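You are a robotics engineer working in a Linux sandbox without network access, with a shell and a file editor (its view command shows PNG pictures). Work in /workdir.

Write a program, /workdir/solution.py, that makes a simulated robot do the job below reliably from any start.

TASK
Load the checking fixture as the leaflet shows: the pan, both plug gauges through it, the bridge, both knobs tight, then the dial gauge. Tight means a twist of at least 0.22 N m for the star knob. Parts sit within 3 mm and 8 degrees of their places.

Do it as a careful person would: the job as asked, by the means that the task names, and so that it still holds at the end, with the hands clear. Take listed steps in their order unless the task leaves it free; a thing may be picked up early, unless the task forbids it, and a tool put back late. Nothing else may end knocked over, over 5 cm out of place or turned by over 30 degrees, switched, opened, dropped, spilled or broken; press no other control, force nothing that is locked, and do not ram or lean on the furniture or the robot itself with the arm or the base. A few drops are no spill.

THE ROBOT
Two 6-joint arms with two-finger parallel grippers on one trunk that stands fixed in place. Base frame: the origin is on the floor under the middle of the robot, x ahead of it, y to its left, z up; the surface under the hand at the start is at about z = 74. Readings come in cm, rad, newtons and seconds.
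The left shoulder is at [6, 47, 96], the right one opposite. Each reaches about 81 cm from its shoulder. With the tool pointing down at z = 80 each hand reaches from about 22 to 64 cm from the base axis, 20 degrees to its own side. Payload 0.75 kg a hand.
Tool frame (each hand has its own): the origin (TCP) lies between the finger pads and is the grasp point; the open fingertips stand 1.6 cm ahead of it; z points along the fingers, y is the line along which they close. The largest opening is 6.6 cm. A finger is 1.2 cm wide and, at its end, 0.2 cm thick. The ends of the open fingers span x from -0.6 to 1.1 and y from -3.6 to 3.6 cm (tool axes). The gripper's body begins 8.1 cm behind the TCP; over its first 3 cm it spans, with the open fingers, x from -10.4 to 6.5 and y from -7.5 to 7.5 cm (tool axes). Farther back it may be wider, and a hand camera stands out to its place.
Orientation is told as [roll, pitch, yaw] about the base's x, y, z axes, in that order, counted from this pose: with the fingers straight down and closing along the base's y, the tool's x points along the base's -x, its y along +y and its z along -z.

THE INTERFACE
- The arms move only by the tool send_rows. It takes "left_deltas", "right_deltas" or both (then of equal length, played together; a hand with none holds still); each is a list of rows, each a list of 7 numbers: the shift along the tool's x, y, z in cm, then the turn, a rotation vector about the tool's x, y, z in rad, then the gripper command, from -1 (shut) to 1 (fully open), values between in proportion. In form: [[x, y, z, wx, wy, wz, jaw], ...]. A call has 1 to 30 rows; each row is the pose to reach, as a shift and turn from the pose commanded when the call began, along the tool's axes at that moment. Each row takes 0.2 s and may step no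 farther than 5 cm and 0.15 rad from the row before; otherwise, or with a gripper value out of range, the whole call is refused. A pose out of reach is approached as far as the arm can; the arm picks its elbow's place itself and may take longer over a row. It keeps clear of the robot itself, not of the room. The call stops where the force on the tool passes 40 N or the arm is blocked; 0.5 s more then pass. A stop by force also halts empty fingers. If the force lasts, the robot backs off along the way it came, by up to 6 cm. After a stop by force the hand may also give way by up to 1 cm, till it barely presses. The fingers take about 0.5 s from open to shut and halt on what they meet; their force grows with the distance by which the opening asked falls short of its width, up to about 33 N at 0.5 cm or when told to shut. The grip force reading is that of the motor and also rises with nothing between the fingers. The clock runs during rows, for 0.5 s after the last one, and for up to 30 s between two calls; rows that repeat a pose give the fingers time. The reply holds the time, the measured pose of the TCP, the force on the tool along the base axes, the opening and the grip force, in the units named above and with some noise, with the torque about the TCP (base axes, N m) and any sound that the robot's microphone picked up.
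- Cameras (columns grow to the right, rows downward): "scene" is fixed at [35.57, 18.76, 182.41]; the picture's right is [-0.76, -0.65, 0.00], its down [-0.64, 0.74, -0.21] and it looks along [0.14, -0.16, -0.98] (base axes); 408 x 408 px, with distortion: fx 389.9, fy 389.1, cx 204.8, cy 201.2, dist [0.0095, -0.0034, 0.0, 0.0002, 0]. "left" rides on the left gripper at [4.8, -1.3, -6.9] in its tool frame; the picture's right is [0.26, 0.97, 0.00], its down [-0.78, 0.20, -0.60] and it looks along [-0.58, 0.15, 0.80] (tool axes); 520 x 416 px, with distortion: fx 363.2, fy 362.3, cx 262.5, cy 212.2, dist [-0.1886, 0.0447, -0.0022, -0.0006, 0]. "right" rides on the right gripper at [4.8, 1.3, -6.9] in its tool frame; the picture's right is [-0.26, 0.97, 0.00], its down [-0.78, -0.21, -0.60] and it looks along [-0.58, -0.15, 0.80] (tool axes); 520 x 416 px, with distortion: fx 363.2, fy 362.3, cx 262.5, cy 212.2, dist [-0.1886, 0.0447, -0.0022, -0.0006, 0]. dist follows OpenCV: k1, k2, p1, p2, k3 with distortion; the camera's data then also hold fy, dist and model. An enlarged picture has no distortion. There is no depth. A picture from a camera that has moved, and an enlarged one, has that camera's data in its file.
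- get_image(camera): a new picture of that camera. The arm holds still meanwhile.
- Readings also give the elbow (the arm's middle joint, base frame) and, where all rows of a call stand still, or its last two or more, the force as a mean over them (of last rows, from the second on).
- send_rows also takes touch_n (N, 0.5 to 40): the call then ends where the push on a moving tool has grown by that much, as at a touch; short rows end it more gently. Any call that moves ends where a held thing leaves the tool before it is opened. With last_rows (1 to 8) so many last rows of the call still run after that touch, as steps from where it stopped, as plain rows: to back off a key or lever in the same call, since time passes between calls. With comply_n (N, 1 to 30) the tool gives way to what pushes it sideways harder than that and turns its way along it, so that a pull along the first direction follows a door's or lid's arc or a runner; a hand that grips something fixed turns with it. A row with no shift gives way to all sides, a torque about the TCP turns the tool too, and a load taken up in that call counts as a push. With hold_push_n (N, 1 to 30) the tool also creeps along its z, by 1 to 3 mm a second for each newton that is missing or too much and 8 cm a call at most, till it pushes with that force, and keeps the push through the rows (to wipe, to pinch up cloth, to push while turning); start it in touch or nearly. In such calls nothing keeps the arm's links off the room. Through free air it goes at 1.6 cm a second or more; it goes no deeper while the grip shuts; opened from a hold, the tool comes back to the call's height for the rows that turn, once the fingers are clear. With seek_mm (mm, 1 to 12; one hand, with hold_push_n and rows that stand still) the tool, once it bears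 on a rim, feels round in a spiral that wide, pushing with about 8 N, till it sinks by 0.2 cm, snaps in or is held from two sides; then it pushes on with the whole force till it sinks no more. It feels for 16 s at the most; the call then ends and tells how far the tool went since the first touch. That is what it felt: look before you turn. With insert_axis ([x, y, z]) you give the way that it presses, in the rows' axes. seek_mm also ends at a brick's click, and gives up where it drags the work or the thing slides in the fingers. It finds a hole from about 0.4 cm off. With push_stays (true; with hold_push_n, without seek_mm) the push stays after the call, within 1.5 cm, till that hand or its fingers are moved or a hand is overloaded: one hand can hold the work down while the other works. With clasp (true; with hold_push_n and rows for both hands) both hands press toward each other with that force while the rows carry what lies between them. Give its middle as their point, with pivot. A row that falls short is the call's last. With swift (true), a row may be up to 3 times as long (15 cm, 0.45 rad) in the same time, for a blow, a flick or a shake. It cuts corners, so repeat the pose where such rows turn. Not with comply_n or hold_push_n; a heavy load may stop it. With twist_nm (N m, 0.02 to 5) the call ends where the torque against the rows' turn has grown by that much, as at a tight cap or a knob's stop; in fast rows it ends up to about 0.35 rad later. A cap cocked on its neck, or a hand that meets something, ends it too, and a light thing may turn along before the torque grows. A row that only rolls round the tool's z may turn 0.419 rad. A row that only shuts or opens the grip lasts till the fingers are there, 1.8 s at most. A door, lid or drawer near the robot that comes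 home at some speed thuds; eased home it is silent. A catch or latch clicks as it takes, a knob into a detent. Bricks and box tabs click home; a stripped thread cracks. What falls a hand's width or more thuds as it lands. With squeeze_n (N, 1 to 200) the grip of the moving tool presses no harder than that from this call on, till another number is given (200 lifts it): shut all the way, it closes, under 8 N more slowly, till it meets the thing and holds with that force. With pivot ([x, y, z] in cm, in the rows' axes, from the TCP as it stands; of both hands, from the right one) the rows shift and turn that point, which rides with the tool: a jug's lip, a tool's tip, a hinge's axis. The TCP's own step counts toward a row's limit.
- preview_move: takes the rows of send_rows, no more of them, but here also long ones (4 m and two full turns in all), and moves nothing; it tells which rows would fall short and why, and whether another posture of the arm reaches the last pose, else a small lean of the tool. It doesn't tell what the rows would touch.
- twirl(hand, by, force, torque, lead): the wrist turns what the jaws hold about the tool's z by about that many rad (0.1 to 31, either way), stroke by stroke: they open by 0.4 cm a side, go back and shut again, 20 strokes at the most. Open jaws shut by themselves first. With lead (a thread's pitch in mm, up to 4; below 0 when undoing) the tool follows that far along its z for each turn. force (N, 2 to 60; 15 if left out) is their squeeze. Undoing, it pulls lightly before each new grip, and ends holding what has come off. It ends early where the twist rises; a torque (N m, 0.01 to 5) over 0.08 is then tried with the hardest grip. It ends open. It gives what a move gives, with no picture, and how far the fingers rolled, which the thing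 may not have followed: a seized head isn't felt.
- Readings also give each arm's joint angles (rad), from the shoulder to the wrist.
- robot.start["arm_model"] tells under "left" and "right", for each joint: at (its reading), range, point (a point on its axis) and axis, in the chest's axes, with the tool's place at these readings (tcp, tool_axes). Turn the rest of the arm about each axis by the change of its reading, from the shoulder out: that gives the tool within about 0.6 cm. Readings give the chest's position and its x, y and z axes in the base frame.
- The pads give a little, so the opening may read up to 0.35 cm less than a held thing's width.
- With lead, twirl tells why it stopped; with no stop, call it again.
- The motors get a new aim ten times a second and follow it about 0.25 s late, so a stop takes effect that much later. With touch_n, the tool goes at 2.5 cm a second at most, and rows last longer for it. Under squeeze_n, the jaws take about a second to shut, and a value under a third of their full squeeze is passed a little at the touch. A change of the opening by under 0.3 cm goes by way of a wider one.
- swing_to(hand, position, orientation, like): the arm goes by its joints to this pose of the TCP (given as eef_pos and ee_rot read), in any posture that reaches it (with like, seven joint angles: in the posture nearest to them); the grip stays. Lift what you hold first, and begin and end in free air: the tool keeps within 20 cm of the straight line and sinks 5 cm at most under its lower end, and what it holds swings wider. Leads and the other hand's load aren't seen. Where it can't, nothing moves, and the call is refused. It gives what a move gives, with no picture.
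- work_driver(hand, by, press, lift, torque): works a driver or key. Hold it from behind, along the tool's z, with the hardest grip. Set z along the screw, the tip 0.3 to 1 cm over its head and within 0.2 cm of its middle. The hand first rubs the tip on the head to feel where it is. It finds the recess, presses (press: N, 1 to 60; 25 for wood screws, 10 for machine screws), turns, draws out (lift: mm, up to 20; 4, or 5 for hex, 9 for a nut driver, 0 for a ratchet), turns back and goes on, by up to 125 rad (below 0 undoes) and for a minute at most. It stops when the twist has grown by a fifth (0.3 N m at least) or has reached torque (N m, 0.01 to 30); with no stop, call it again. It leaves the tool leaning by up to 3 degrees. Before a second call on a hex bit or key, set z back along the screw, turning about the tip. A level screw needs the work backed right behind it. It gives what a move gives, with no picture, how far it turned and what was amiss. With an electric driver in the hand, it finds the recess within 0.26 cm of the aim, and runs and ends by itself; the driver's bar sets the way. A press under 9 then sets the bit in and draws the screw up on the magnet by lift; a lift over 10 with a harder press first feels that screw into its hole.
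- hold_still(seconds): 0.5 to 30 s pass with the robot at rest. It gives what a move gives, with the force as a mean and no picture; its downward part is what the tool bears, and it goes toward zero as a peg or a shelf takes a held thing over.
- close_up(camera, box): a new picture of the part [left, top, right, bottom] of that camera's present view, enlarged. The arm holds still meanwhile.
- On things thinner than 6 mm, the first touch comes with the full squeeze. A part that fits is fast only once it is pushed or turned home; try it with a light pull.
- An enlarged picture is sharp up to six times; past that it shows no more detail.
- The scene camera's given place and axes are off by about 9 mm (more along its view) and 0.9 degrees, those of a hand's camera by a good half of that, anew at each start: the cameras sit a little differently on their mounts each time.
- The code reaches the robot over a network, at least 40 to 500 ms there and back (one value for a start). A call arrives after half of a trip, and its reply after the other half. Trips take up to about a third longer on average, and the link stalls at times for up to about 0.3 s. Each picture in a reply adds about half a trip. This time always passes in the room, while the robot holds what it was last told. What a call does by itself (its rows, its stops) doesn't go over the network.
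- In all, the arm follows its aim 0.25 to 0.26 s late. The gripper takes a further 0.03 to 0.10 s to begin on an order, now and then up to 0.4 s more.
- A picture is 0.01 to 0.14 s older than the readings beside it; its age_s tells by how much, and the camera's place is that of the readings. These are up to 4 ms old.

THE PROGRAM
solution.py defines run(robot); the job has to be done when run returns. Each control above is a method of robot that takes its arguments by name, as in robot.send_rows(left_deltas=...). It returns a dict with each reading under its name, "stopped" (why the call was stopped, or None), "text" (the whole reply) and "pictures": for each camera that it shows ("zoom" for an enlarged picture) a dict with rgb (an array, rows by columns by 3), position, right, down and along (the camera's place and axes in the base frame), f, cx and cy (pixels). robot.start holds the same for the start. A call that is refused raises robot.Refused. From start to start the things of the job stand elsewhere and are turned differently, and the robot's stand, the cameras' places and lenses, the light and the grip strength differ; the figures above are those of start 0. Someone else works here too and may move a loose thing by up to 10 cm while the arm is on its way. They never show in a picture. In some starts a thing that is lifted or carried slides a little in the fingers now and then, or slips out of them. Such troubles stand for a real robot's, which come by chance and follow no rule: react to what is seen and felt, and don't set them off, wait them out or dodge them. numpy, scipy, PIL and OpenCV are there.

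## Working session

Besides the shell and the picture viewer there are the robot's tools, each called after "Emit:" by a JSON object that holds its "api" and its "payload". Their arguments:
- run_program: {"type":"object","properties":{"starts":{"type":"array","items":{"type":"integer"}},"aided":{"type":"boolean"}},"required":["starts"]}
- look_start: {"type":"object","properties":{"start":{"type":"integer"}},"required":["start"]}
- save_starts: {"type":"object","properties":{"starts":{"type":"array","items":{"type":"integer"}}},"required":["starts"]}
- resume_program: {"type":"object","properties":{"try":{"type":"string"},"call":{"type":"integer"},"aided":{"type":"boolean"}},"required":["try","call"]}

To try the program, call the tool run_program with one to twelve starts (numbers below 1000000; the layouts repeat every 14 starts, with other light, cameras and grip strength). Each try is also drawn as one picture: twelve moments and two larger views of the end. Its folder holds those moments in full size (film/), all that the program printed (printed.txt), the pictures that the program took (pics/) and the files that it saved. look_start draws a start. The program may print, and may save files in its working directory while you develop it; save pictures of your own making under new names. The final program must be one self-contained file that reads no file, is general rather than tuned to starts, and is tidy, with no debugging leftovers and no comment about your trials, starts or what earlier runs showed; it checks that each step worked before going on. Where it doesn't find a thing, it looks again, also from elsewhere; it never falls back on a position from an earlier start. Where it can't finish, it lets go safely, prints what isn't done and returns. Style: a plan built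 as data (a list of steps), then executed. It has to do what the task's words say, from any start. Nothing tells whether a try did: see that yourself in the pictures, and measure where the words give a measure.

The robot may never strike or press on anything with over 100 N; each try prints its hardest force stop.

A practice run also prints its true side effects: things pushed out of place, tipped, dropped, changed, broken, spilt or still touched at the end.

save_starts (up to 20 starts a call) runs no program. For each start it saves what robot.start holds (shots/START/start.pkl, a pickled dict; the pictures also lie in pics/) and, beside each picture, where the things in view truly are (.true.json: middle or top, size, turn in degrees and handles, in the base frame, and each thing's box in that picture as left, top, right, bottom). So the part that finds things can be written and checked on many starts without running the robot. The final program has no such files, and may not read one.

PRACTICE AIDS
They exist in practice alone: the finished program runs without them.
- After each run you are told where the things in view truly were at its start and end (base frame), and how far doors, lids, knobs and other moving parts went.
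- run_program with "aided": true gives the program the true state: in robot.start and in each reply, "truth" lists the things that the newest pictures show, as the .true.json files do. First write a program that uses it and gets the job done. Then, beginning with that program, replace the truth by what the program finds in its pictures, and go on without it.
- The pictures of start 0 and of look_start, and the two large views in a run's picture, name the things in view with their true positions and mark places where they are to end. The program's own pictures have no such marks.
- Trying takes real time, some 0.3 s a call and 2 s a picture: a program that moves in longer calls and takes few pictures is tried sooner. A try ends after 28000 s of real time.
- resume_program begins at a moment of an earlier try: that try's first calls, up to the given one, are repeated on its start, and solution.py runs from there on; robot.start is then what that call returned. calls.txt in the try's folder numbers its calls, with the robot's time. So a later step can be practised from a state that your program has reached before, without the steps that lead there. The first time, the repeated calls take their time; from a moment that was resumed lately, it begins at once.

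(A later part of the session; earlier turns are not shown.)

```bash
cd /workdir && cat src/f_arm.py
```

```text
# ---------------------------------------------------------------- one arm
OPEN, EMPTY = 6.6, 0.07     # the jaws' widest opening, and the least that they read with something between them


class Trouble(Exception):
    """Something didn't go as planned; the step has to be taken up afresh."""


def fingers_of(tool, width):
    return [Body(FINGERS[s], pose(p=(0, s * width / 2, 0)), tool) for s in SIDES]


def weigh(told, noise):
    """Square root of an information matrix, once independent noise is added."""
    cover = np.linalg.inv(told + 1e-3 * np.eye(len(told))) + np.diag(np.square(noise))
    return np.linalg.inv(np.linalg.cholesky((cover + cover.T) / 2))


class Arm:
    """Knows where an arm truly is, and moves it in spite of its soft, sticky joints."""
    SAG = np.radians([0, 0.176, 0.085, 0, 0, 0])             # for each N m of weight
    DRAG = np.radians([0.15, 0.55, 0.55, 0.2, 0.3, 0.12])    # how far a moving joint trails its aim
    LOAD_DRAG = np.radians([0, 0.08, 0, 0, 0, 0])            # and how much farther for each N m
    SHOULDER, WRIST = np.arange(6) == 1, np.arange(6) >= 3
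    LOW = np.array([-1.9, -1.3, 0.3, -2.4, 0.3, -2.85])
    HIGH = np.array([1.9, 1.195, 2.7, 2.4, 2.1, 2.85])
    DOUBT = np.array([3, 3, 0.1, 1e-3, 1e-3, 0.03, 0.007, 0.009, 0.009, 0.044, 0.044, 0.044, 0.7, 0.7, 0.7, 0.008, 0.008, 0.008])

    def __init__(self, robot, name):
        start = robot.start
        self.robot, self.name = robot, name
        self.chain = Chain(start["arm_model"][name], start["chest position"])
        self.given_mount = inv(read_pose(start, name)) @ camera_pose(start["pictures"][name])
        self.errors, self.sightings = np.zeros(18), []
        self.base, self.offsets, self.mount = self.unpack(self.errors)
        self.bias = np.zeros((2, 6))
        self.opening, self.held, self.grip = OPEN, None, Body(None, pose(p=PAD))
        self.read(start)
        self.aim, self.aim_known = self.slack(), False

    # where it is
    def unpack(self, errors):
        """The base's pose, the joints' offsets and the camera's mount that these errors stand for."""
        return (pose(rot(errors[3:6]), errors[:3]), errors[6:12], self.given_mount @ pose(rot(errors[15:]), errors[12:15]))

    def read(self, reply):
        q = np.array(reply[self.name + "_joint angles"])[Chain.JOINTS]
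        tool, points, axes = self.chain.links(q)
        told = read_pose(reply, self.name)
        jac = np.vstack([np.cross(axes, tool[:3, 3] - points).T / 0.012, axes.T / 0.001, np.eye(6) / 0.0006])
        miss = np.concatenate([(told[:3, 3] - tool[:3, 3]) / 0.012, rotvec(told[:3, :3] @ tool[:3, :3].T) / 0.001, np.zeros(6)])
        self.reading = q + np.linalg.solve(jac.T @ jac, jac.T @ miss)
        self.width, self.stop = reply[self.name + "_gripper_width"], reply.get("stopped") or ""
        self.twist = -told[:3, 2] @ reply[self.name + "_wrist_torque"]
        self.place()

    def place(self):
        self.q = self.reading + self.offsets
        self.tool = self.grip.parent = Body(None, self.tool_at(self.q))
        self.camera = Body(None, self.mount, self.tool)

    def calibrate(self):
        """Fits the arm's errors to where its camera was seen to be: in the room, or (no reading) on the hand."""
        def misfit(errors):
            base, offsets, mount = self.unpack(errors)
            return np.concatenate([errors / self.DOUBT] + [
                weight @ twist(inv(seen) @ (mount if q is None else base @ self.chain.forward(q + offsets) @ mount))
                for q, seen, weight in self.sightings])
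        for turn in range(5):
            miss = misfit(self.errors)
            jac = np.column_stack([(misfit(self.errors + 1e-6 * e) - miss) / 1e-6 for e in np.eye(18)])
            odd = np.square(miss[18:].reshape(-1, 6)).sum(1) * (turn > 1)
            trust = np.concatenate([np.ones(18), np.repeat(1 / (1 + odd / 30), 6)])
            self.errors = self.errors - np.linalg.solve(jac.T @ (jac * trust[:, None]), jac.T @ (miss * trust))
        self.base, self.offsets, self.mount = self.unpack(self.errors)
        self.place()

    @property
    def shoulder(self):
        return apply(self.base, self.chain.shoulder)

    def tool_at(self, q):
        return self.base @ self.chain.forward(q)

    def joints(self, t):
        return self.chain.inverse(inv(self.base) @ t)

    def burden(self, q, kg):
        """How hard the shoulder works with so much in the hand: 0 while it lifts with ease, 1 where it barely can."""
        chain, slope = self.chain, q[..., 1] + q[..., 2]
        hand = np.cos(q[..., 4]) * np.sin(slope) + np.sin(q[..., 4]) * np.cos(q[..., 3]) * np.cos(slope)
        kg_cm = (2.2 + kg) * chain.upper * np.sin(q[..., 1] + chain.crank) + (1.35 + kg) * chain.fore * np.sin(slope) + (6.7 + kg * chain.hand) * hand
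        return np.maximum(kg_cm - 116, 0) / 15

    def strain(self, t, kg=0.0):
        """How awkward tool poses are for the arm; inf where they are beyond its reach or its strength."""
        t = inv(self.base) @ t
        q, far = self.chain.inverse(t), np.linalg.norm(self.chain.stretch(t), axis=-1)
        burden = self.burden(q, kg)
        cost = (0.5 * np.clip((far - 57) / 3, 0, 1) ** 2 + 0.3 * np.clip((32 - far) / 10, 0, 1) ** 2
                + 0.4 * np.clip((q[..., 1] - 1.15) / 0.045, 0, 1) ** 2 + 0.4 * np.clip((0.8 - q[..., 4]) / 0.5, 0, 1) ** 2
                + 0.05 * q[..., 3] ** 2 + 0.015 * q[..., 5] ** 2 + 6 * burden ** 2)
        return np.where((far < 59.8) & (burden < 1) & (q > self.LOW).all(-1) & (q < self.HIGH).all(-1), cost, np.inf)

    def limbs(self, q):
        _, points, axes = self.chain.links(q)
        return [Body(FOREARM, self.base @ pose(frame(b - a, axes[1]), b)) for a, b in (points[1:3], points[2:4])]

    def bulk(self, tool):
        return [Body(PALM, parent=tool), Body(LENS, self.given_mount, tool)]

    def bodies(self, q=None):
        """The arm's solids as it stands, or as it would stand with other joint angles."""
        tool = self.tool if q is None else Body(None, self.tool_at(q))
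        return fingers_of(tool, self.width) + self.bulk(tool) + self.limbs(self.q if q is None else q)

    def solve(self, goal, point, q=None, lever=1.0):
        """Joint angles that take a point of the tool to its place at the goal pose.

        The waist is held still, and so is the elbow unless the shoulder is at its end."""
        q, goal = np.array(self.q if q is None else q), inv(self.base) @ goal
        weight = np.array([1, 1, 1, 1, 1, lever])
        for free in ([1, 3, 4, 5], [2, 3, 4, 5]):
            for _ in range(4):
                tool, points, axes = self.chain.links(q)
                at = apply(tool, point)
                jac = (np.hstack([np.cross(axes, at - points), axes]) * weight)[free].T
                miss = np.concatenate([apply(goal, point) - at, rotvec(goal[:3, :3] @ tool[:3, :3].T)]) * weight
                q[free] += np.linalg.solve(jac.T @ jac + 1e-4 * np.eye(4), jac.T @ miss)
            if q[1] <= self.HIGH[1]:
                break
            q[1] = self.HIGH[1]
        return q

    def column(self, goal, point, heights, lever=1.0):
        """Postures that take a point of the tool to these heights above its place at the goal."""
        return [self.solve(shifted(goal, EZ * h), point, lever=lever) for h in heights]

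    def raised(self, q, by):
        """Joint angles with the tool about so much higher, by the shoulder alone."""
        reach = np.hypot(*(self.chain.forward(q)[:2, 3] - self.chain.shoulder[:2]))
        return q - self.SHOULDER * by / reach

    # how it moves
    def lag(self, q, way):
        """Where the joints come to rest beside their aims after moving this way (0: not moving)."""
        tool, points, axes = self.chain.links(q)
        weight = np.zeros(6)
        for kg, at, count in ((0.8, points[1:3].mean(0), 2), (0.9, points[2:4].mean(0), 3), (0.9, apply(tool, -12.5 * EZ), 6)):
            weight[:count] += (np.cross(at - points, -0.0981 * kg * EZ) * axes).sum(1)[:count]
        learnt = (self.bias[0] * (1 - way) + self.bias[1] * (1 + way)) / 2
        return self.SAG * weight - way * (self.DRAG + self.LOAD_DRAG * np.abs(weight)) + learnt

    def slack(self):
        """The aims that leave no pull in the joints as they stand."""
        return self.reading - self.lag(self.q, np.zeros(6))

    def play(self, aims, **options):
        """Sends joint aims as rows. Tells whether they ran to their end."""
        rows, last = [], self.aim
        only_rolls = np.abs(np.array(aims) - last)[:, :5].max() < 1e-6
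        for aim in aims:
            shift, turn = gap(self.chain.forward(last), self.chain.forward(aim))
            steps = abs(aim[5] - last[5]) / 0.41 if only_rolls else max(shift / 4.6, turn / 0.138)
            rows += list(np.linspace(last, aim, 2 + int(steps))[1:])
            last = aim
        for i in range(0, len(rows), 30):
            origin = inv(self.chain.forward(self.aim))
            deltas = [[*map(float, twist(origin @ self.chain.forward(aim))), float(2 * self.opening / OPEN - 1)]
                      for aim in rows[i:i + 30]]
            reply = self.robot.send_rows(**{self.name + "_deltas": deltas}, **options)
            self.read(reply)
            if self.stop:
                self.aim, self.aim_known = self.slack(), False
                return False
            self.aim = rows[i + len(deltas) - 1]
            self.aim_known &= "out of reach" not in reply["text"]
        return True

    def follow(self, path):
        """Leads the joints along a path, a row for each point, and learns from where they end."""
        way, last, aims = np.zeros(6), self.q, []
        for q in path:
            way, last = np.where(np.abs(q - last) > 1e-5, np.sign(q - last), way), q
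            aims.append(q - self.offsets - self.lag(q, way))
        ended = self.play(aims + aims[-1:])
        if ended:
            miss = np.clip(self.q - last, -0.012, 0.012) * 0.8
            self.bias = np.clip(self.bias + miss * [way <= 0, way >= 0], -0.025, 0.025)
        return ended

    def glide(self, path, pace=1.0):
        """Moves through free air along a path of joint angles, easing in and out. A burdened shoulder rises slowly."""
        path = np.vstack([self.q, path])
        poses = [self.chain.forward(q) for q in path]
        steps = np.array([gap(a, b) for a, b in zip(poses, poses[1:])]) / [4.0, 0.125]
        steps = np.maximum(steps.max(1), np.abs(np.diff(path, axis=0)).max(1) / 0.16) / pace
        if self.held:
            steps = np.maximum(steps, -np.diff(path[:, 1]) * self.burden(path[:-1], KILOS.get(self.held.kind, 0.0)) / 0.0035)
        along = np.concatenate([[0], np.cumsum(steps + 1e-9)])
        count = int(np.ceil(along[-1] + min(3, 2 * np.sqrt(along[-1]))))
        speed = np.minimum(1, np.minimum(np.arange(count) + 0.7, count - np.arange(count) - 0.6) / 3)
        marks = np.cumsum(speed) / speed.sum() * along[-1]
        if not self.follow(np.column_stack([np.interp(marks, along, joint) for joint in path.T])):
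            raise Trouble(f"the {self.name} arm was stopped on its way")

    def rest(self):
        """Lets the joints stand where they are, with no pull left in them."""
        self.follow([self.q])

    def set_jaws(self, opening, **options):
        self.opening = float(np.clip(opening, 0, OPEN))
        self.play([self.aim] * 2, **options)

    def renew_aim(self):
        """After a stop the commanded pose is known only roughly: in free air, set it anew."""
        aim = self.slack()
        t = self.chain.forward(aim)
        turn = Rotation.from_matrix(t[:3, :3] @ np.diag([-1.0, 1, -1])).as_euler("xyz")
        try:
            reply = self.robot.swing_to(hand=self.name, position=t[:3, 3].tolist(), orientation=turn.tolist(),
                                        like=np.insert(aim, 2, 0).tolist())
        except self.robot.Refused:
            return
        self.read(reply)
        self.aim, self.aim_known = aim, not self.stop

    def miss(self, goal, point, lever):
        """How far from its place at the goal a point of the tool would land if the shoulder alone were lowered."""
        q = self.solve(goal, point, lever=lever)
        landing = self.tool_at(np.where(self.SHOULDER, q, self.q))
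        askew = rotvec(self.tool_at(q)[:3, :3] @ landing[:3, :3].T)[2]
        return np.hypot(np.linalg.norm(apply(landing, point) - apply(goal, point)), askew * lever)

    def urge(self, q, moving):
        """One small step toward joint angles; only the moving joints are pulled past their friction."""
        way = np.clip((q - self.q) / 0.002, -1, 1) * moving
        return self.play([q - self.offsets - self.lag(q, way)] * 2)

    def settle(self, goal, point, within=0.15):
        """Takes a point of the tool the last millimetres down to its place at the goal, and rests there.

        Returns how far above that place it ends."""
        last, extra, rested = np.inf, 0.0, False
        for _ in range(12):
            off = apply(self.tool.pose, point) - apply(goal, point)
            moving = np.where(self.WRIST, 0.6 * (np.hypot(*off[:2]) > within), off[2] > 0.22)
            last, extra = off[2], min(extra + 0.0025, 0.01) if off[2] > last - 0.05 else 0.0
            if off[2] < -0.4:
                self.glide(self.column(goal, point, [0.5, 1.0, 0.4]), 0.08)
            elif moving.any():
                q = self.solve(shifted(goal, EZ * off[2] * (1 - 0.6 * moving[1])), point)
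                self.urge(q + extra * (moving == 1) * (q > self.q + 1e-4), moving)
            elif rested:
                return off[2]
            else:
                self.rest()
            rested = off[2] >= -0.4 and not moving.any()
        self.rest()
        return (apply(self.tool.pose, point) - apply(goal, point))[2]

    def spin(self, axis, point, by, pace):
        """Joint aims that turn the tool about a line of its own, by pace rad a row."""
        tool = self.tool.pose
        angles = np.linspace(0, by, int(abs(by) / pace) + 2)
        path = self.joints(np.array([tool @ turned(np.eye(4), axis * a, point) for a in angles]))
        way = np.clip(np.diff(path, axis=0) / 0.002, -1, 1)
        return self.aim + path[1:] - path[0] + way * self.DRAG

    def trim(self, goal, point, within, lever=1.0):
        """Sets the wrist so that lowering the shoulder alone takes a point of the tool to its place at the goal."""
        for _ in range(5):
            if self.miss(goal, point, lever) > within:
                self.urge(np.where(self.WRIST, self.solve(goal, point, lever=lever), self.q), 0.6 * self.WRIST)
```

```bash
cd /workdir && cat src/g_cell.py
```

```text
# ---------------------------------------------------------------- the cell: looking, finding, travelling
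LOOSE = (BRIDGE, PAN, ROUND_PLUG, SQUARE_PLUG, KNOB, KNOB, DIAL)
CAMERA_DOUBT = (0.1, 0.1, 0.1, 0.003, 0.003, 0.003)


def tint_of(picture):
    chroma = View(picture["rgb"], 1.0, (0, 0), None).chroma.reshape(-1, 2)
    return np.median(chroma[np.abs(chroma).max(1) < max(0.25, np.quantile(np.abs(chroma).max(1), 0.2))], 0)


class Cell:
    """What is known of the bench, with the means to learn more and to move the arms over it."""

    def __init__(self, robot):
        self.robot = robot
        self.lenses = {name: {k: v for k, v in p.items() if k != "rgb"} | {"size": np.array(p["rgb"].shape[1::-1]), "tint": tint_of(p)}
                       for name, p in robot.start["pictures"].items()}
        self.overhead = Body(None, camera_pose(self.lenses["scene"]))
        self.arms = [Arm(robot, name) for name in HANDS]
        self.stand = Thing(STAND)
        self.place_stand(margin=3.0)
        self.things, self.fixture = [self.stand], None
        self.false_leads, self.failed_grips = [], []

    def place_stand(self, margin):
        left, right = (arm.shoulder for arm in self.arms)
        self.stand.local = pose(frame(EZ, left - right), (left + right) / 2 + margin * EX)

    def other(self, arm):
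        return self.arms[arm is self.arms[0]]

    def nearest_arm(self, point):
        return min(self.arms, key=lambda arm: np.linalg.norm(arm.shoulder - point))

    def besides(self, *things):
        return [t for t in self.things if t not in things]

    def obstacles(self):
        return self.things + [Body(BENCH)]

    # pictures
    def look(self, arm, point=None, span=None):
        """A view from an arm's camera (None: from overhead), enlarged to span cm about a point if one is given."""
        name, camera = (arm.name, arm.camera) if arm else ("scene", Body(parent=self.overhead))
        lens = self.lenses[name]
        corner, size = np.zeros(2), lens["size"]
        if point is not None:
            p = apply(inv(camera.pose), point)
            depth = max(p[2], 1.0)
            spread = min(p[:2] @ p[:2] / depth ** 2, 1.5)
            uv = p[:2] / depth * (1 + lens["dist"][0] * spread + lens["dist"][1] * spread ** 2) * lens["f"] + [lens["cx"], lens["cy"]]
            size = np.round(size * np.clip(span * lens["f"] / depth / size[1], 1 / 6, 1))
            corner = np.clip(np.round(uv - size / 2), 0, lens["size"] - size)
        picture = self.robot.close_up(camera=name, box=[int(n) for n in (*corner, *(corner + size))])["pictures"]["zoom"]
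        arms = [b for a in self.arms for b in (a.bodies()[:2] if a is arm else a.bodies())]
        return View(picture["rgb"], picture["f"], (picture["cx"] - 0.5, picture["cy"] - 0.5), camera, lens["tint"], arms)

    def anchor(self, views, *others):
        """Corrects the cameras of views by what they show of the fixture, and of other things in known places."""
        for view in views:
            fit([(view, body) for body in (self.fixture, *others)], self.things, {view.camera: CAMERA_DOUBT}, (10, 5, 3))
        return views

    def viewpoints(self, arm, target, distances, slopes):
        """Postures that show the arm's camera a target above the fingers: joint angles, eyes and costs, roll last."""
        far, slope, turn, roll = np.meshgrid(distances, np.radians(slopes), np.arange(18) * np.pi / 9, np.arange(12) * np.pi / 6, indexing="ij")
        angles = np.stack([turn, np.pi / 2 + slope, roll], -1).reshape(-1, 3)
        cameras = np.tile(np.eye(4), (len(angles), 1, 1))
        cameras[:, :3, :3] = Rotation.from_euler("ZYZ", angles).as_matrix()
        cameras[:, :3, 3] = target - cameras[:, :3, 2] * far.reshape(-1, 1)
        tools = cameras @ pose(rot(-0.25 * EX)) @ inv(arm.mount)
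        return arm.joints(tools).reshape(-1, 12, 6), cameras[::12, :3, 3], arm.strain(tools).reshape(-1, 12)

    def go_and_see(self, arm, body, distances, slopes, unlike=(), toward=None, room=2.5):
        """Takes an arm's camera to where it sees a body well, from another side than the eyes in unlike do."""
        target = body.middle
        postures, eyes, cost = self.viewpoints(arm, target, distances, slopes)
        cost += 0.12 * np.abs(postures - arm.q).max(-1) + 0.12 * np.abs(postures - (arm.q if toward is None else toward)).max(-1)
        postures, cost = postures[np.arange(len(cost)), cost.argmin(1)], cost.min(1)
        for eye in unlike:
            cost += 2.0 * (unit(eyes - target) @ unit(eye - target)) ** 4
        points = apply(body.pose, body.shape.points[::1 + len(body.shape.points) // 60])
        screens = self.besides(body) + self.other(arm).bodies()
        best, least = None, np.inf
        for i in np.argsort(cost):
            if cost[i] >= least:
                break
            if self.room(arm, postures[i], self.obstacles()) < 2.5 or self.room(arm, postures[i], self.reach_of(self.other(arm)), room) < room:
                continue
            hidden = cast(screens, eyes[i], unit(points - eyes[i]))[0] < np.linalg.norm(points - eyes[i], axis=1) - 0.3
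            if cost[i] + 2.5 * hidden.mean() < least:
                best, least = postures[i], cost[i] + 2.5 * hidden.mean()
        if best is not None and np.abs(best - arm.q).max() > 0.06:
            self.travel(arm, best, give_way=self.other(arm).held is body)
            arm.rest()
        return best is not None

    # travelling
    def reach_of(self, arm):
        return arm.bodies() + ([arm.held] if arm.held else [])

    def room(self, arm, q, obstacles, most=3.0):
        """How near an arm in a posture, and what it holds, come to obstacles."""
        movers = arm.bodies(q)
        if arm.held:
            movers.append(Body(arm.held.shape, arm.tool_at(q) @ inv(arm.tool.pose) @ arm.held.pose))
        return room_between(movers, [b for b in obstacles if b is not arm.held], most)

    def way(self, arm, goal, obstacles):
        """A path of joint angles to a goal that clears the obstacles and rises no higher than need be."""
        count = int(np.abs((goal - arm.q) * [60, 60, 40, 20, 20, 12]).sum() / 4) + 2
        line = np.linspace(arm.q, goal, count)
        heights = np.array([arm.tool_at(q)[2, 3] for q in line]) - TABLE
        order = np.argsort(np.arange(count) * 0.618 % 1)
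        for margin in (2.2, 1.2, 0.3):
            for floor in (0, 6, 9, 12, 15, 19, 24, 30, 38):
                path = [arm.raised(q, max(0.0, floor - h)) for q, h in zip(line, heights)]
                if all(self.room(arm, path[i], obstacles, margin) >= margin for i in order):
                    return [*path, goal]
        raise Trouble(f"the {arm.name} arm finds no free way")

    def travel(self, arm, goal, give_way=False):
        """Takes an arm to a posture; the other arm makes way unless this one is to."""
        other = self.other(arm)
        if not arm.aim_known:
            if self.room(arm, arm.q, self.obstacles(), 6.0) < 6.0:
                arm.glide([arm.raised(arm.q, 6.0)])
            arm.renew_aim()
        path = self.way(arm, goal, self.obstacles() + (self.reach_of(other) if give_way else []))
        if not give_way and any(self.room(arm, q, self.reach_of(other), 3.5) < 3.5 for q in path):
            self.park(other)
        arm.glide(path, 0.7 if arm.held else 1.0)

    def park(self, arm):
        """Takes an arm out to its own side, off the bench's working area."""
        side = np.sign(arm.shoulder[1])
        q = arm.chain.inverse(pose(rot(EZ * side * 1.1) @ np.diag([-1.0, 1, -1]), (16.5, 67 * side, TABLE + 28)))
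        if np.abs(q - arm.q).max() > 0.1:
            self.travel(arm, q, give_way=True)

    # finding
    def sightings(self, kind, overview, arm, propped=False):
        """Follows up the clues to a kind of thing in an overview: for each a closer view, a score and a pose."""
        for cue, anchor, size in kind.cues:
            span = 2 * (kind.shape.radius + np.linalg.norm(kind.shape.centre - anchor) + kind.leeway)
            for uv in clues(overview, self.things, cue, size, 8 if cue == "odd" and size < 3 else 3):
                spot = overview.on_level(uv, TABLE + anchor[2])
                view = self.look(arm, spot, span)
                yield view, *search(kind, [view], self.things, view.project(spot), anchor, propped)

    def find(self, kind, overview, arm=None):
        """Takes note of the best sighting of a kind of thing that an overview leads to. Tells whether there is one."""
        best, found = SEEN, []
        for propped in (False, True) if kind in (PAN, BRIDGE) else (False,):
            for view, score, place in self.sightings(kind, overview, arm, propped) if best < LIKELY else ():
                thing = Thing(kind, place)
                score -= 0.1 * sum(k is kind and np.linalg.norm(spot - thing.middle) < 3 for k, spot in self.false_leads)
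                if score > best and is_new(thing, view, self.things):
                    best, found = score, [thing]
                if best > SURE:
                    break
        self.things += found
        return bool(found)

    def missing(self):
        kinds = [LEAFLET, RACK, *LOOSE]
        for thing in self.things:
            if thing.kind in kinds:
                kinds.remove(thing.kind)
        return kinds

    def overviews(self):
        """Views of the bench, each a greater effort than the one before, with the arm that took it (None: overhead)."""
        yield self.look(None), None
        for arm in self.arms:
            self.park(arm)
        yield self.look(None), None
        middle = self.fixture.pose[1, 3] if self.fixture else 0.0
        lanes = middle + np.array([0, -24, 24, -48, 48])
        for y, x in product(lanes, (34, 60)):
            yield self.look(None, np.array([x, y, TABLE]), 36.0), None
        for y, x in product(lanes, (40, 60, 21)):
            spot = np.array([x, y, TABLE])
            arm = self.nearest_arm(spot)
            if self.go_and_see(arm, Body(KNOB.shape, pose(p=spot)), (28, 34), (45, 60, 75)):
                yield self.look(arm), arm

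    def survey(self, needed=LOOSE):
        """Looks for the parts that aren't accounted for, until the needed kinds are."""
        for overview, arm in self.overviews():
            for kind in self.missing():
                self.find(kind, overview, arm)
            if not any(kind in needed for kind in self.missing()):
                return
        raise Trouble("can't find the " + " and the ".join(kind.name for kind in self.missing()))

    def find_fixture(self):
        """Finds the fixture and what stands by it. All places are counted from the fixture as it is found here."""
        for arm in sorted(self.arms, key=lambda a: -abs(a.tool.pose[1, 3])):
            self.park(arm)
        for overview, arm in self.overviews():
            fits = [register(view, place, 3.0) for view, _, place in self.sightings(FIXTURE, overview, arm)]
            score, fixture, _ = best_of(fits + [(0.0, None, None)])
            if score > SEEN:
                break
        else:
            raise Trouble("can't find the fixture")
        self.things, self.fixture = [self.stand, fixture], fixture
        self.overhead.local = register(self.look(None, fixture.middle, 38.0), fixture.pose, 1e-3)[2]
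        overview = self.look(None)
        for kind in self.missing():
            self.find(kind, overview)

    # calibrating
    def sight(self, arm, rough):
        """Learns an arm's errors from a look at the fixture and at its own fingers. Tells whether the look was good."""
        view, fixture = self.look(arm), self.fixture
        handle = Body(None, arm.camera.pose)
        arm.tool.attach(handle)
        start, tried, coarse = handle.local, [], view.shrunk(6)
        for roll in (-0.07, 0.0, 0.07) if rough else ():
            handle.local = start @ pose(rot(EZ * roll))
            (u, v), score = slide(coarse, [fixture], self.things, 20)
            tried.append((score, handle.local @ pose(rot(np.array([v, -u, 0]) / coarse.f * 0.9))))
        handle.local = best_of(tried + [(0.0, start)])[1]
        for by, reaches in ((6, (5, 3)), (3, (6, 4)), (1, (6, 4, 3)))[0 if rough else 1:]:
            told = fit([(view.shrunk(by), fixture)], self.things, {handle: (3, 3, 3, 0.1, 0.1, 0.1)}, reaches)
        good = agreement([view], fixture, self.things) > SEEN
        if good:
            arm.sightings.append((arm.reading, handle.local, weigh(told, [0.02] * 3 + [0.001] * 3)))
        if good and not rough:
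            fingers = [b for b in view.arms if b.parent is arm.tool]
            for by in (3, 1):
                told = fit([(view.shrunk(by), f) for f in fingers], self.things, {arm.camera: (0.5, 0.5, 0.5, 0.01, 0.01, 0.01)}, (6, 4))
            if min(agreement([view], f, self.things) for f in fingers) > SEEN:
                arm.sightings.append((None, arm.camera.local, weigh(told, [0.03] * 3 + [0.003] * 3)))
        arm.calibrate()
        return good

    def calibrate(self, hand):
        """Shows a hand's camera the fixture from postures as unlike as may be."""
        arm = self.arms[HANDS.index(hand)]
        postures, _, cost = self.viewpoints(arm, self.fixture.middle, (24, 30), (40, 55, 72))
        postures, taken, good = postures[cost < 0.6], [], 0
        scale = np.array([2, 1, 1, 1, 1.5, 0.6])
        while good < 7:
            if len(taken) >= 14 or not len(postures):
                raise Trouble(f"the {arm.name} hand's camera doesn't make out the fixture")
            if taken:
                merit = np.min([np.linalg.norm((postures - q) * scale, axis=1) for q in taken], 0)
                merit -= 0.15 * np.abs(postures - arm.q).max(1)
            else:
                merit = -np.abs(postures[:, [3, 5]]).sum(1)
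            q = postures[merit.argmax()]
            postures = np.delete(postures, merit.argmax(), 0)
            if self.room(arm, q, self.obstacles(), 7.0) >= (7.0 if good < 2 else 4.0):
                self.travel(arm, q)
                arm.rest()
                taken.append(q)
                good += self.sight(arm, rough=good < 3)
        self.place_stand(margin=0.0 if self.other(arm).sightings else 3.0)
```

```bash
cd /workdir && cat src/h_plan.py
```

```text
# ---------------------------------------------------------------- choosing grips and set-downs
def grip_at(at, closing, lean, depth=0.0):
    """The tool's pose in a part's frame: pads at a point, closing along a level line, leaned about that line."""
    r = rot(unit(closing) * np.radians(lean)) @ frame(-EZ, unit(closing))
    return pose(r, at - r @ (PAD - depth * EZ))


def plug_grips(closing, width, cost):
    return [(grip_at(z * EZ, closing, lean), width, cost + extra + 0.3 * (lean / 60) ** 2)
            for lean in range(-140, 141, 10) for z, extra in ((3.0, 0.0), (3.7, 0.25))]


def knob_grips():
    return [(grip_at(1.45 * EZ, EY, lean), 3.3, 0.5 * min(abs(lean) / 50, 1) ** 2) for lean in range(-160, 161, 10)]


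def dial_grips():
    by_case = [(grip_at(5.15 * EZ, EY, lean), 4.2, 0.3 * min(abs(lean) / 60, 1) ** 2) for lean in range(-140, 141, 10)]
    return by_case + [(grip_at(2.8 * EZ, EY, lean), 0.8, 2.0) for lean in range(90, 271, 15)]


def pan_grips():
    holds = [((4.9 * i, y, 1.5), EX, abs(y) * 0.15) for i in SIDES for y in (-2, 0, 2)] + [((0, 7.4 * i, 1.5), EY, 0.7) for i in SIDES]
    return [(grip_at(at, closing * j, lean), 0.2, cost + 0.3 * (lean / 40) ** 2)
            for at, closing, cost in holds for j in SIDES for lean in range(-48, 49, 8)]


def bridge_grips(places, slants):
    def grip(y, lean, slant):
        at = np.array([0, y, 0.28 + 0.58 * np.cos(lean) + 0.5 * abs(np.sin(lean)) + 1.7 * abs(slant)])
        return turned(grip_at(at, EX, np.degrees(lean)), EY * slant, at)
    return [(grip(y, lean, slant), 2.6, (y / max(places)) ** 2 + 0.4 * lean ** 2 + 30 * slant ** 2)
            for y in places for lean in np.radians(range(-54, 55, 6)) for slant in slants]


class Handling:
    """How a kind of part may be handled.

    alike are the turns that leave it the same; grips are (tool pose, width, cost); rests are (attitude, cost) for
    setting it down between grips. entry is how far above its seat it meets its guides, and lever how much a turn
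    about the vertical moves what they guide. drags are grips that will only do for sliding it over the bench."""

    def __init__(self, alike, grips, rests, entry, lever, drags=()):
        self.alike, self.rests, self.entry, self.lever, self.drags = alike, rests, entry, lever, drags
        self.grips, self.widths, self.costs = (np.array(column) for column in zip(*grips))


def rests(tilt, turns, cost):
    return [(turn @ tilted(tilt), cost) for turn in turns]


HANDLING = {
    PAN: Handling(spins(1), pan_grips(), rests(0, spins(12), 0.0), 1.6, 7.0),
    BRIDGE: Handling(spins(2), bridge_grips(range(-2, 3), [0.0]), rests(0, spins(8, np.pi), 0.0), 2.6, 10.6,
                     bridge_grips(range(-10, 11, 2), np.linspace(-0.2, 0.2, 5))),
    ROUND_PLUG: Handling(spins(36), plug_grips(EY, 1.78, 0.0), rests(0, spins(1), 0.3) + rests(90, spins(12), 0.5), 1.2, 0.3),
    SQUARE_PLUG: Handling(spins(4), plug_grips(EY, 1.65, 0.0) + plug_grips(EX + EY, 2.3, 0.6),
                          rests(0, spins(4, np.pi / 2), 0.3) + rests(90, spins(12), 0.2), 1.2, 2.0),
    KNOB: Handling(spins(36), knob_grips(), rests(0, spins(1), 0.0) + rests(85, spins(12), 0.5) + rests(97, spins(12), 2.0), 0.7, 0.3),
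    DIAL: Handling(spins(36), dial_grips(), rests(68, spins(12), 0.3) + rests(85, spins(12), 0.5), 3.78, 0.3),
}
HAND_CORNERS = np.vstack([PALM.points[ConvexHull(PALM.points).vertices], (6.3, 0, -7.8)])


class Route:
    """Finds the easiest way to get a part to its seat: in one grip, or by way of set-downs on the bench.

    The places are the seat, the set-downs, where the part lies, and poses a little off that for grips in tight spots.
    A choice is a place, an arm, one of the part's like turns and a grip; its clearance is checked only once the
    easiest way makes use of it. With aside, the way has to begin with a set-down."""
    HOP = 1.2
    SLOPPY = np.random.default_rng(0).uniform((-0.25, -0.25, 0.1, -0.12, -0.12, -0.3), (0.25, 0.25, 0.4, 0.12, 0.12, 0.3), (150, 6))

    def __init__(self, cell, part, seat, aside=False):
        self.cell, self.part, self.handling, self.aside = cell, part, HANDLING[part.kind], aside
        self.walls = cell.besides(part)
        self.grips, self.widths, self.grip_costs = self.handling.grips, self.handling.widths, self.handling.costs
        self.holder = next((a for a, arm in enumerate(cell.arms) if arm.held is part), None)
        if self.holder is not None:
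            arm = cell.arms[self.holder]
            self.grips = np.concatenate([self.grips, [inv(part.pose) @ arm.tool.pose]])
            self.widths, self.grip_costs = np.append(self.widths, arm.width + 0.2), np.append(self.grip_costs, 0.0)
        stations = self.stations()
        sources = [part.pose]
        if self.holder is None and not part.kind.flat:
            offsets = self.SLOPPY * min(self.widths[0] / 1.8, 1.4)
            sources += [shifted(turned(part.pose, off[3:], part.middle), off[:3]) for off in offsets]
        self.places = [seat] + [t for t, _ in stations] + sources
        self.source = 1 + len(stations)
        self.place_costs = np.array([0.0] + [cost + self.HOP for _, cost in stations] + [np.inf] * len(sources))
        self.costs = np.array([[self.estimate(t, arm) for arm in cell.arms] for t in self.places])
        self.costs[self.source + 1:] += 1.0
        self.least = self.costs.min(2)
        self.openings = {}

    def stations(self):
        """Poses for setting the part down on free patches of the bench, with their costs: for both arms, and for each."""
        def poses_at(spot):
            for attitude, cost in self.handling.rests + makeshifts:
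                body = Body(shape, attitude)
                body.local = shifted(attitude, [*(spot - body.middle)[:2], TABLE - body.lowest])
                if room_between([body], self.walls, 2.0) >= 2.0:
                    yield body.local, cost
        shape, middle = self.part.shape, self.cell.fixture.pose[1, 3]
        makeshifts = [(turn @ pose(self.part.pose[:3, :3]), 6.0) for turn in spins(8) if self.holder is not None]
        spots = np.stack(np.meshgrid(np.arange(27.0, 62, 2), middle + np.arange(-50.0, 51, 2), [TABLE + 0.5]), -1).reshape(-1, 3)
        free = np.min([b.shape.distance(apply(inv(b.pose), spots)) for b in self.walls], 0) - np.median(shape.half)
        crowded = np.clip(10 - free, 0, None) / 8 + 100 * (free < 2)
        far = np.array([np.linalg.norm((spots - arm.shoulder)[:, :2], axis=1) for arm in self.cell.arms])
        found = []
        for off in (far.max(0) - 54, far.max(0) - 54, np.abs(far[0] - 50), np.abs(far[1] - 50)):
            for spot in spots[np.argsort(crowded + np.clip(off, 0, None) / 10)[:30]]:
                poses = list(poses_at(spot))
                if poses:
                    found, crowded = found + poses, crowded + 100 * (np.linalg.norm(spots - spot, axis=1) < 5)
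                    break
        return found

    def estimate(self, place, arm):
        """Costs of all turns and grips at a place, from the arm's reach and the table alone."""
        tools = place @ self.handling.alike[:, None] @ self.grips
        slant = np.abs(tools[..., 2, 1])
        lowest = (tools[..., 2, :3] @ HAND_CORNERS.T).min(-1) + tools[..., 2, 3]
        fair = (slant < 0.62) & (tools[..., 2, 2] < -0.15) & (lowest > TABLE + 0.7)
        cost = np.full(slant.shape, np.inf)
        above = pose(p=EZ * (self.handling.entry if place is self.places[0] else 0.5))
        cost[fair] = arm.strain(np.array([tools[fair], above @ tools[fair]]), KILOS.get(self.part.kind, 0.0)).mean(0)
        if place is self.places[0]:
            cost += 2.5 * (1 + tools[..., 2, 2]) ** 2
        return cost + self.grip_costs + 6 * slant ** 2 + 0.15 * np.clip(TABLE + 2.5 - lowest, 0, None)

    def tool(self, choice):
        place, _, turn, grip = choice
        return self.places[place] @ self.handling.alike[turn] @ self.grips[grip]

    def hold(self, choice):
        """The tool's pose in the part's frame once the jaws have shut."""
        return self.handling.alike[choice[2]] @ self.grips[choice[3]]

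    def check(self, choice):
        """Adds a choice's want of clearance to its cost, and notes how far the jaws may open there."""
        place, a, _, grip = choice
        arm, tool = self.cell.arms[a], Body(None, self.tool(choice))
        itself = [Body(self.part.shape, shifted(self.places[min(place, self.source)], -EZ * h)) for h in (0.0, 1.0, 2.0)]
        bulk = room_between(arm.bulk(tool) + arm.limbs(arm.joints(tool.local)), [*self.walls, Body(BENCH), itself[0]], 2.0)
        best, opening = -np.inf, OPEN
        for spare in (0.9, 0.6, 0.35) if bulk > 0.5 else ():
            fingers = fingers_of(tool, self.widths[grip] + 2 * spare)
            room = min(room_between(fingers, self.walls, 0.8), room_between(fingers, itself, 0.8), 8 * (min(f.lowest for f in fingers) - TABLE - 0.08))
            if room > best:
                best, opening = room, self.widths[grip] + 2 * spare
            if room > spare - 0.3 or room < -0.6:
                break
        self.openings[choice] = opening
        failures = sum(np.less(gap(tool.local, failed), (2.0, 0.3)).all() for failed in self.cell.failed_grips)
        self.costs[choice] += 0.3 * (2.0 - bulk) + 4.0 * (0.8 - best) ** 2 + failures ** 2 if best > 0.05 and failures < 3 else np.inf
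        self.least[place, a, grip] = self.costs[place, a, :, grip].min()

    def easiest(self):
        """The cost and the choices (pick, put, pick, put ...) of the way that is easiest as far as is known."""
        def choice(place, a, grip):
            return int(place), int(a), int(self.costs[place, a, :, grip].argmin()), int(grip)
        count = len(self.handling.grips)
        onward = np.where(np.arange(len(self.places)) == 0, 0.0, np.inf)
        for _ in range(3):
            held = (self.least + onward[:, None, None]).min(0)
            onward[1:] = ((self.least + held)[..., :count].min((1, 2)) + self.place_costs)[1:]
        onward[0] = np.inf if self.aside else 0.0
        held = (self.least + onward[:, None, None]).min(0)
        place, choices = self.source + (self.least[self.source:] + held)[..., :count].min((1, 2)).argmin(), []
        total = (self.least[place] + held)[:, :count].min() if self.holder is None else held[self.holder, count]
        while place and np.isfinite(total):
            if choices or self.holder is None:
                held = (self.least + onward[:, None, None]).min(0)
                a, grip = np.unravel_index((self.least[place] + held)[:, :count].argmin(), (2, count))
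                choices.append(choice(place, a, grip))
            else:
                a, grip = self.holder, count
            place = (self.least[:, a, grip] + onward).argmin()
            choices.append(choice(place, a, grip))
            onward[0] = 0.0
        return total, choices

    def first(self):
        """The first choice of the easiest way with room enough all along; None if there is no way."""
        while True:
            self.total, choices = self.easiest()
            unchecked = [c for c in choices if c not in self.openings]
            if not unchecked:
                return choices[0] if choices else None
            self.check(unchecked[0])
```

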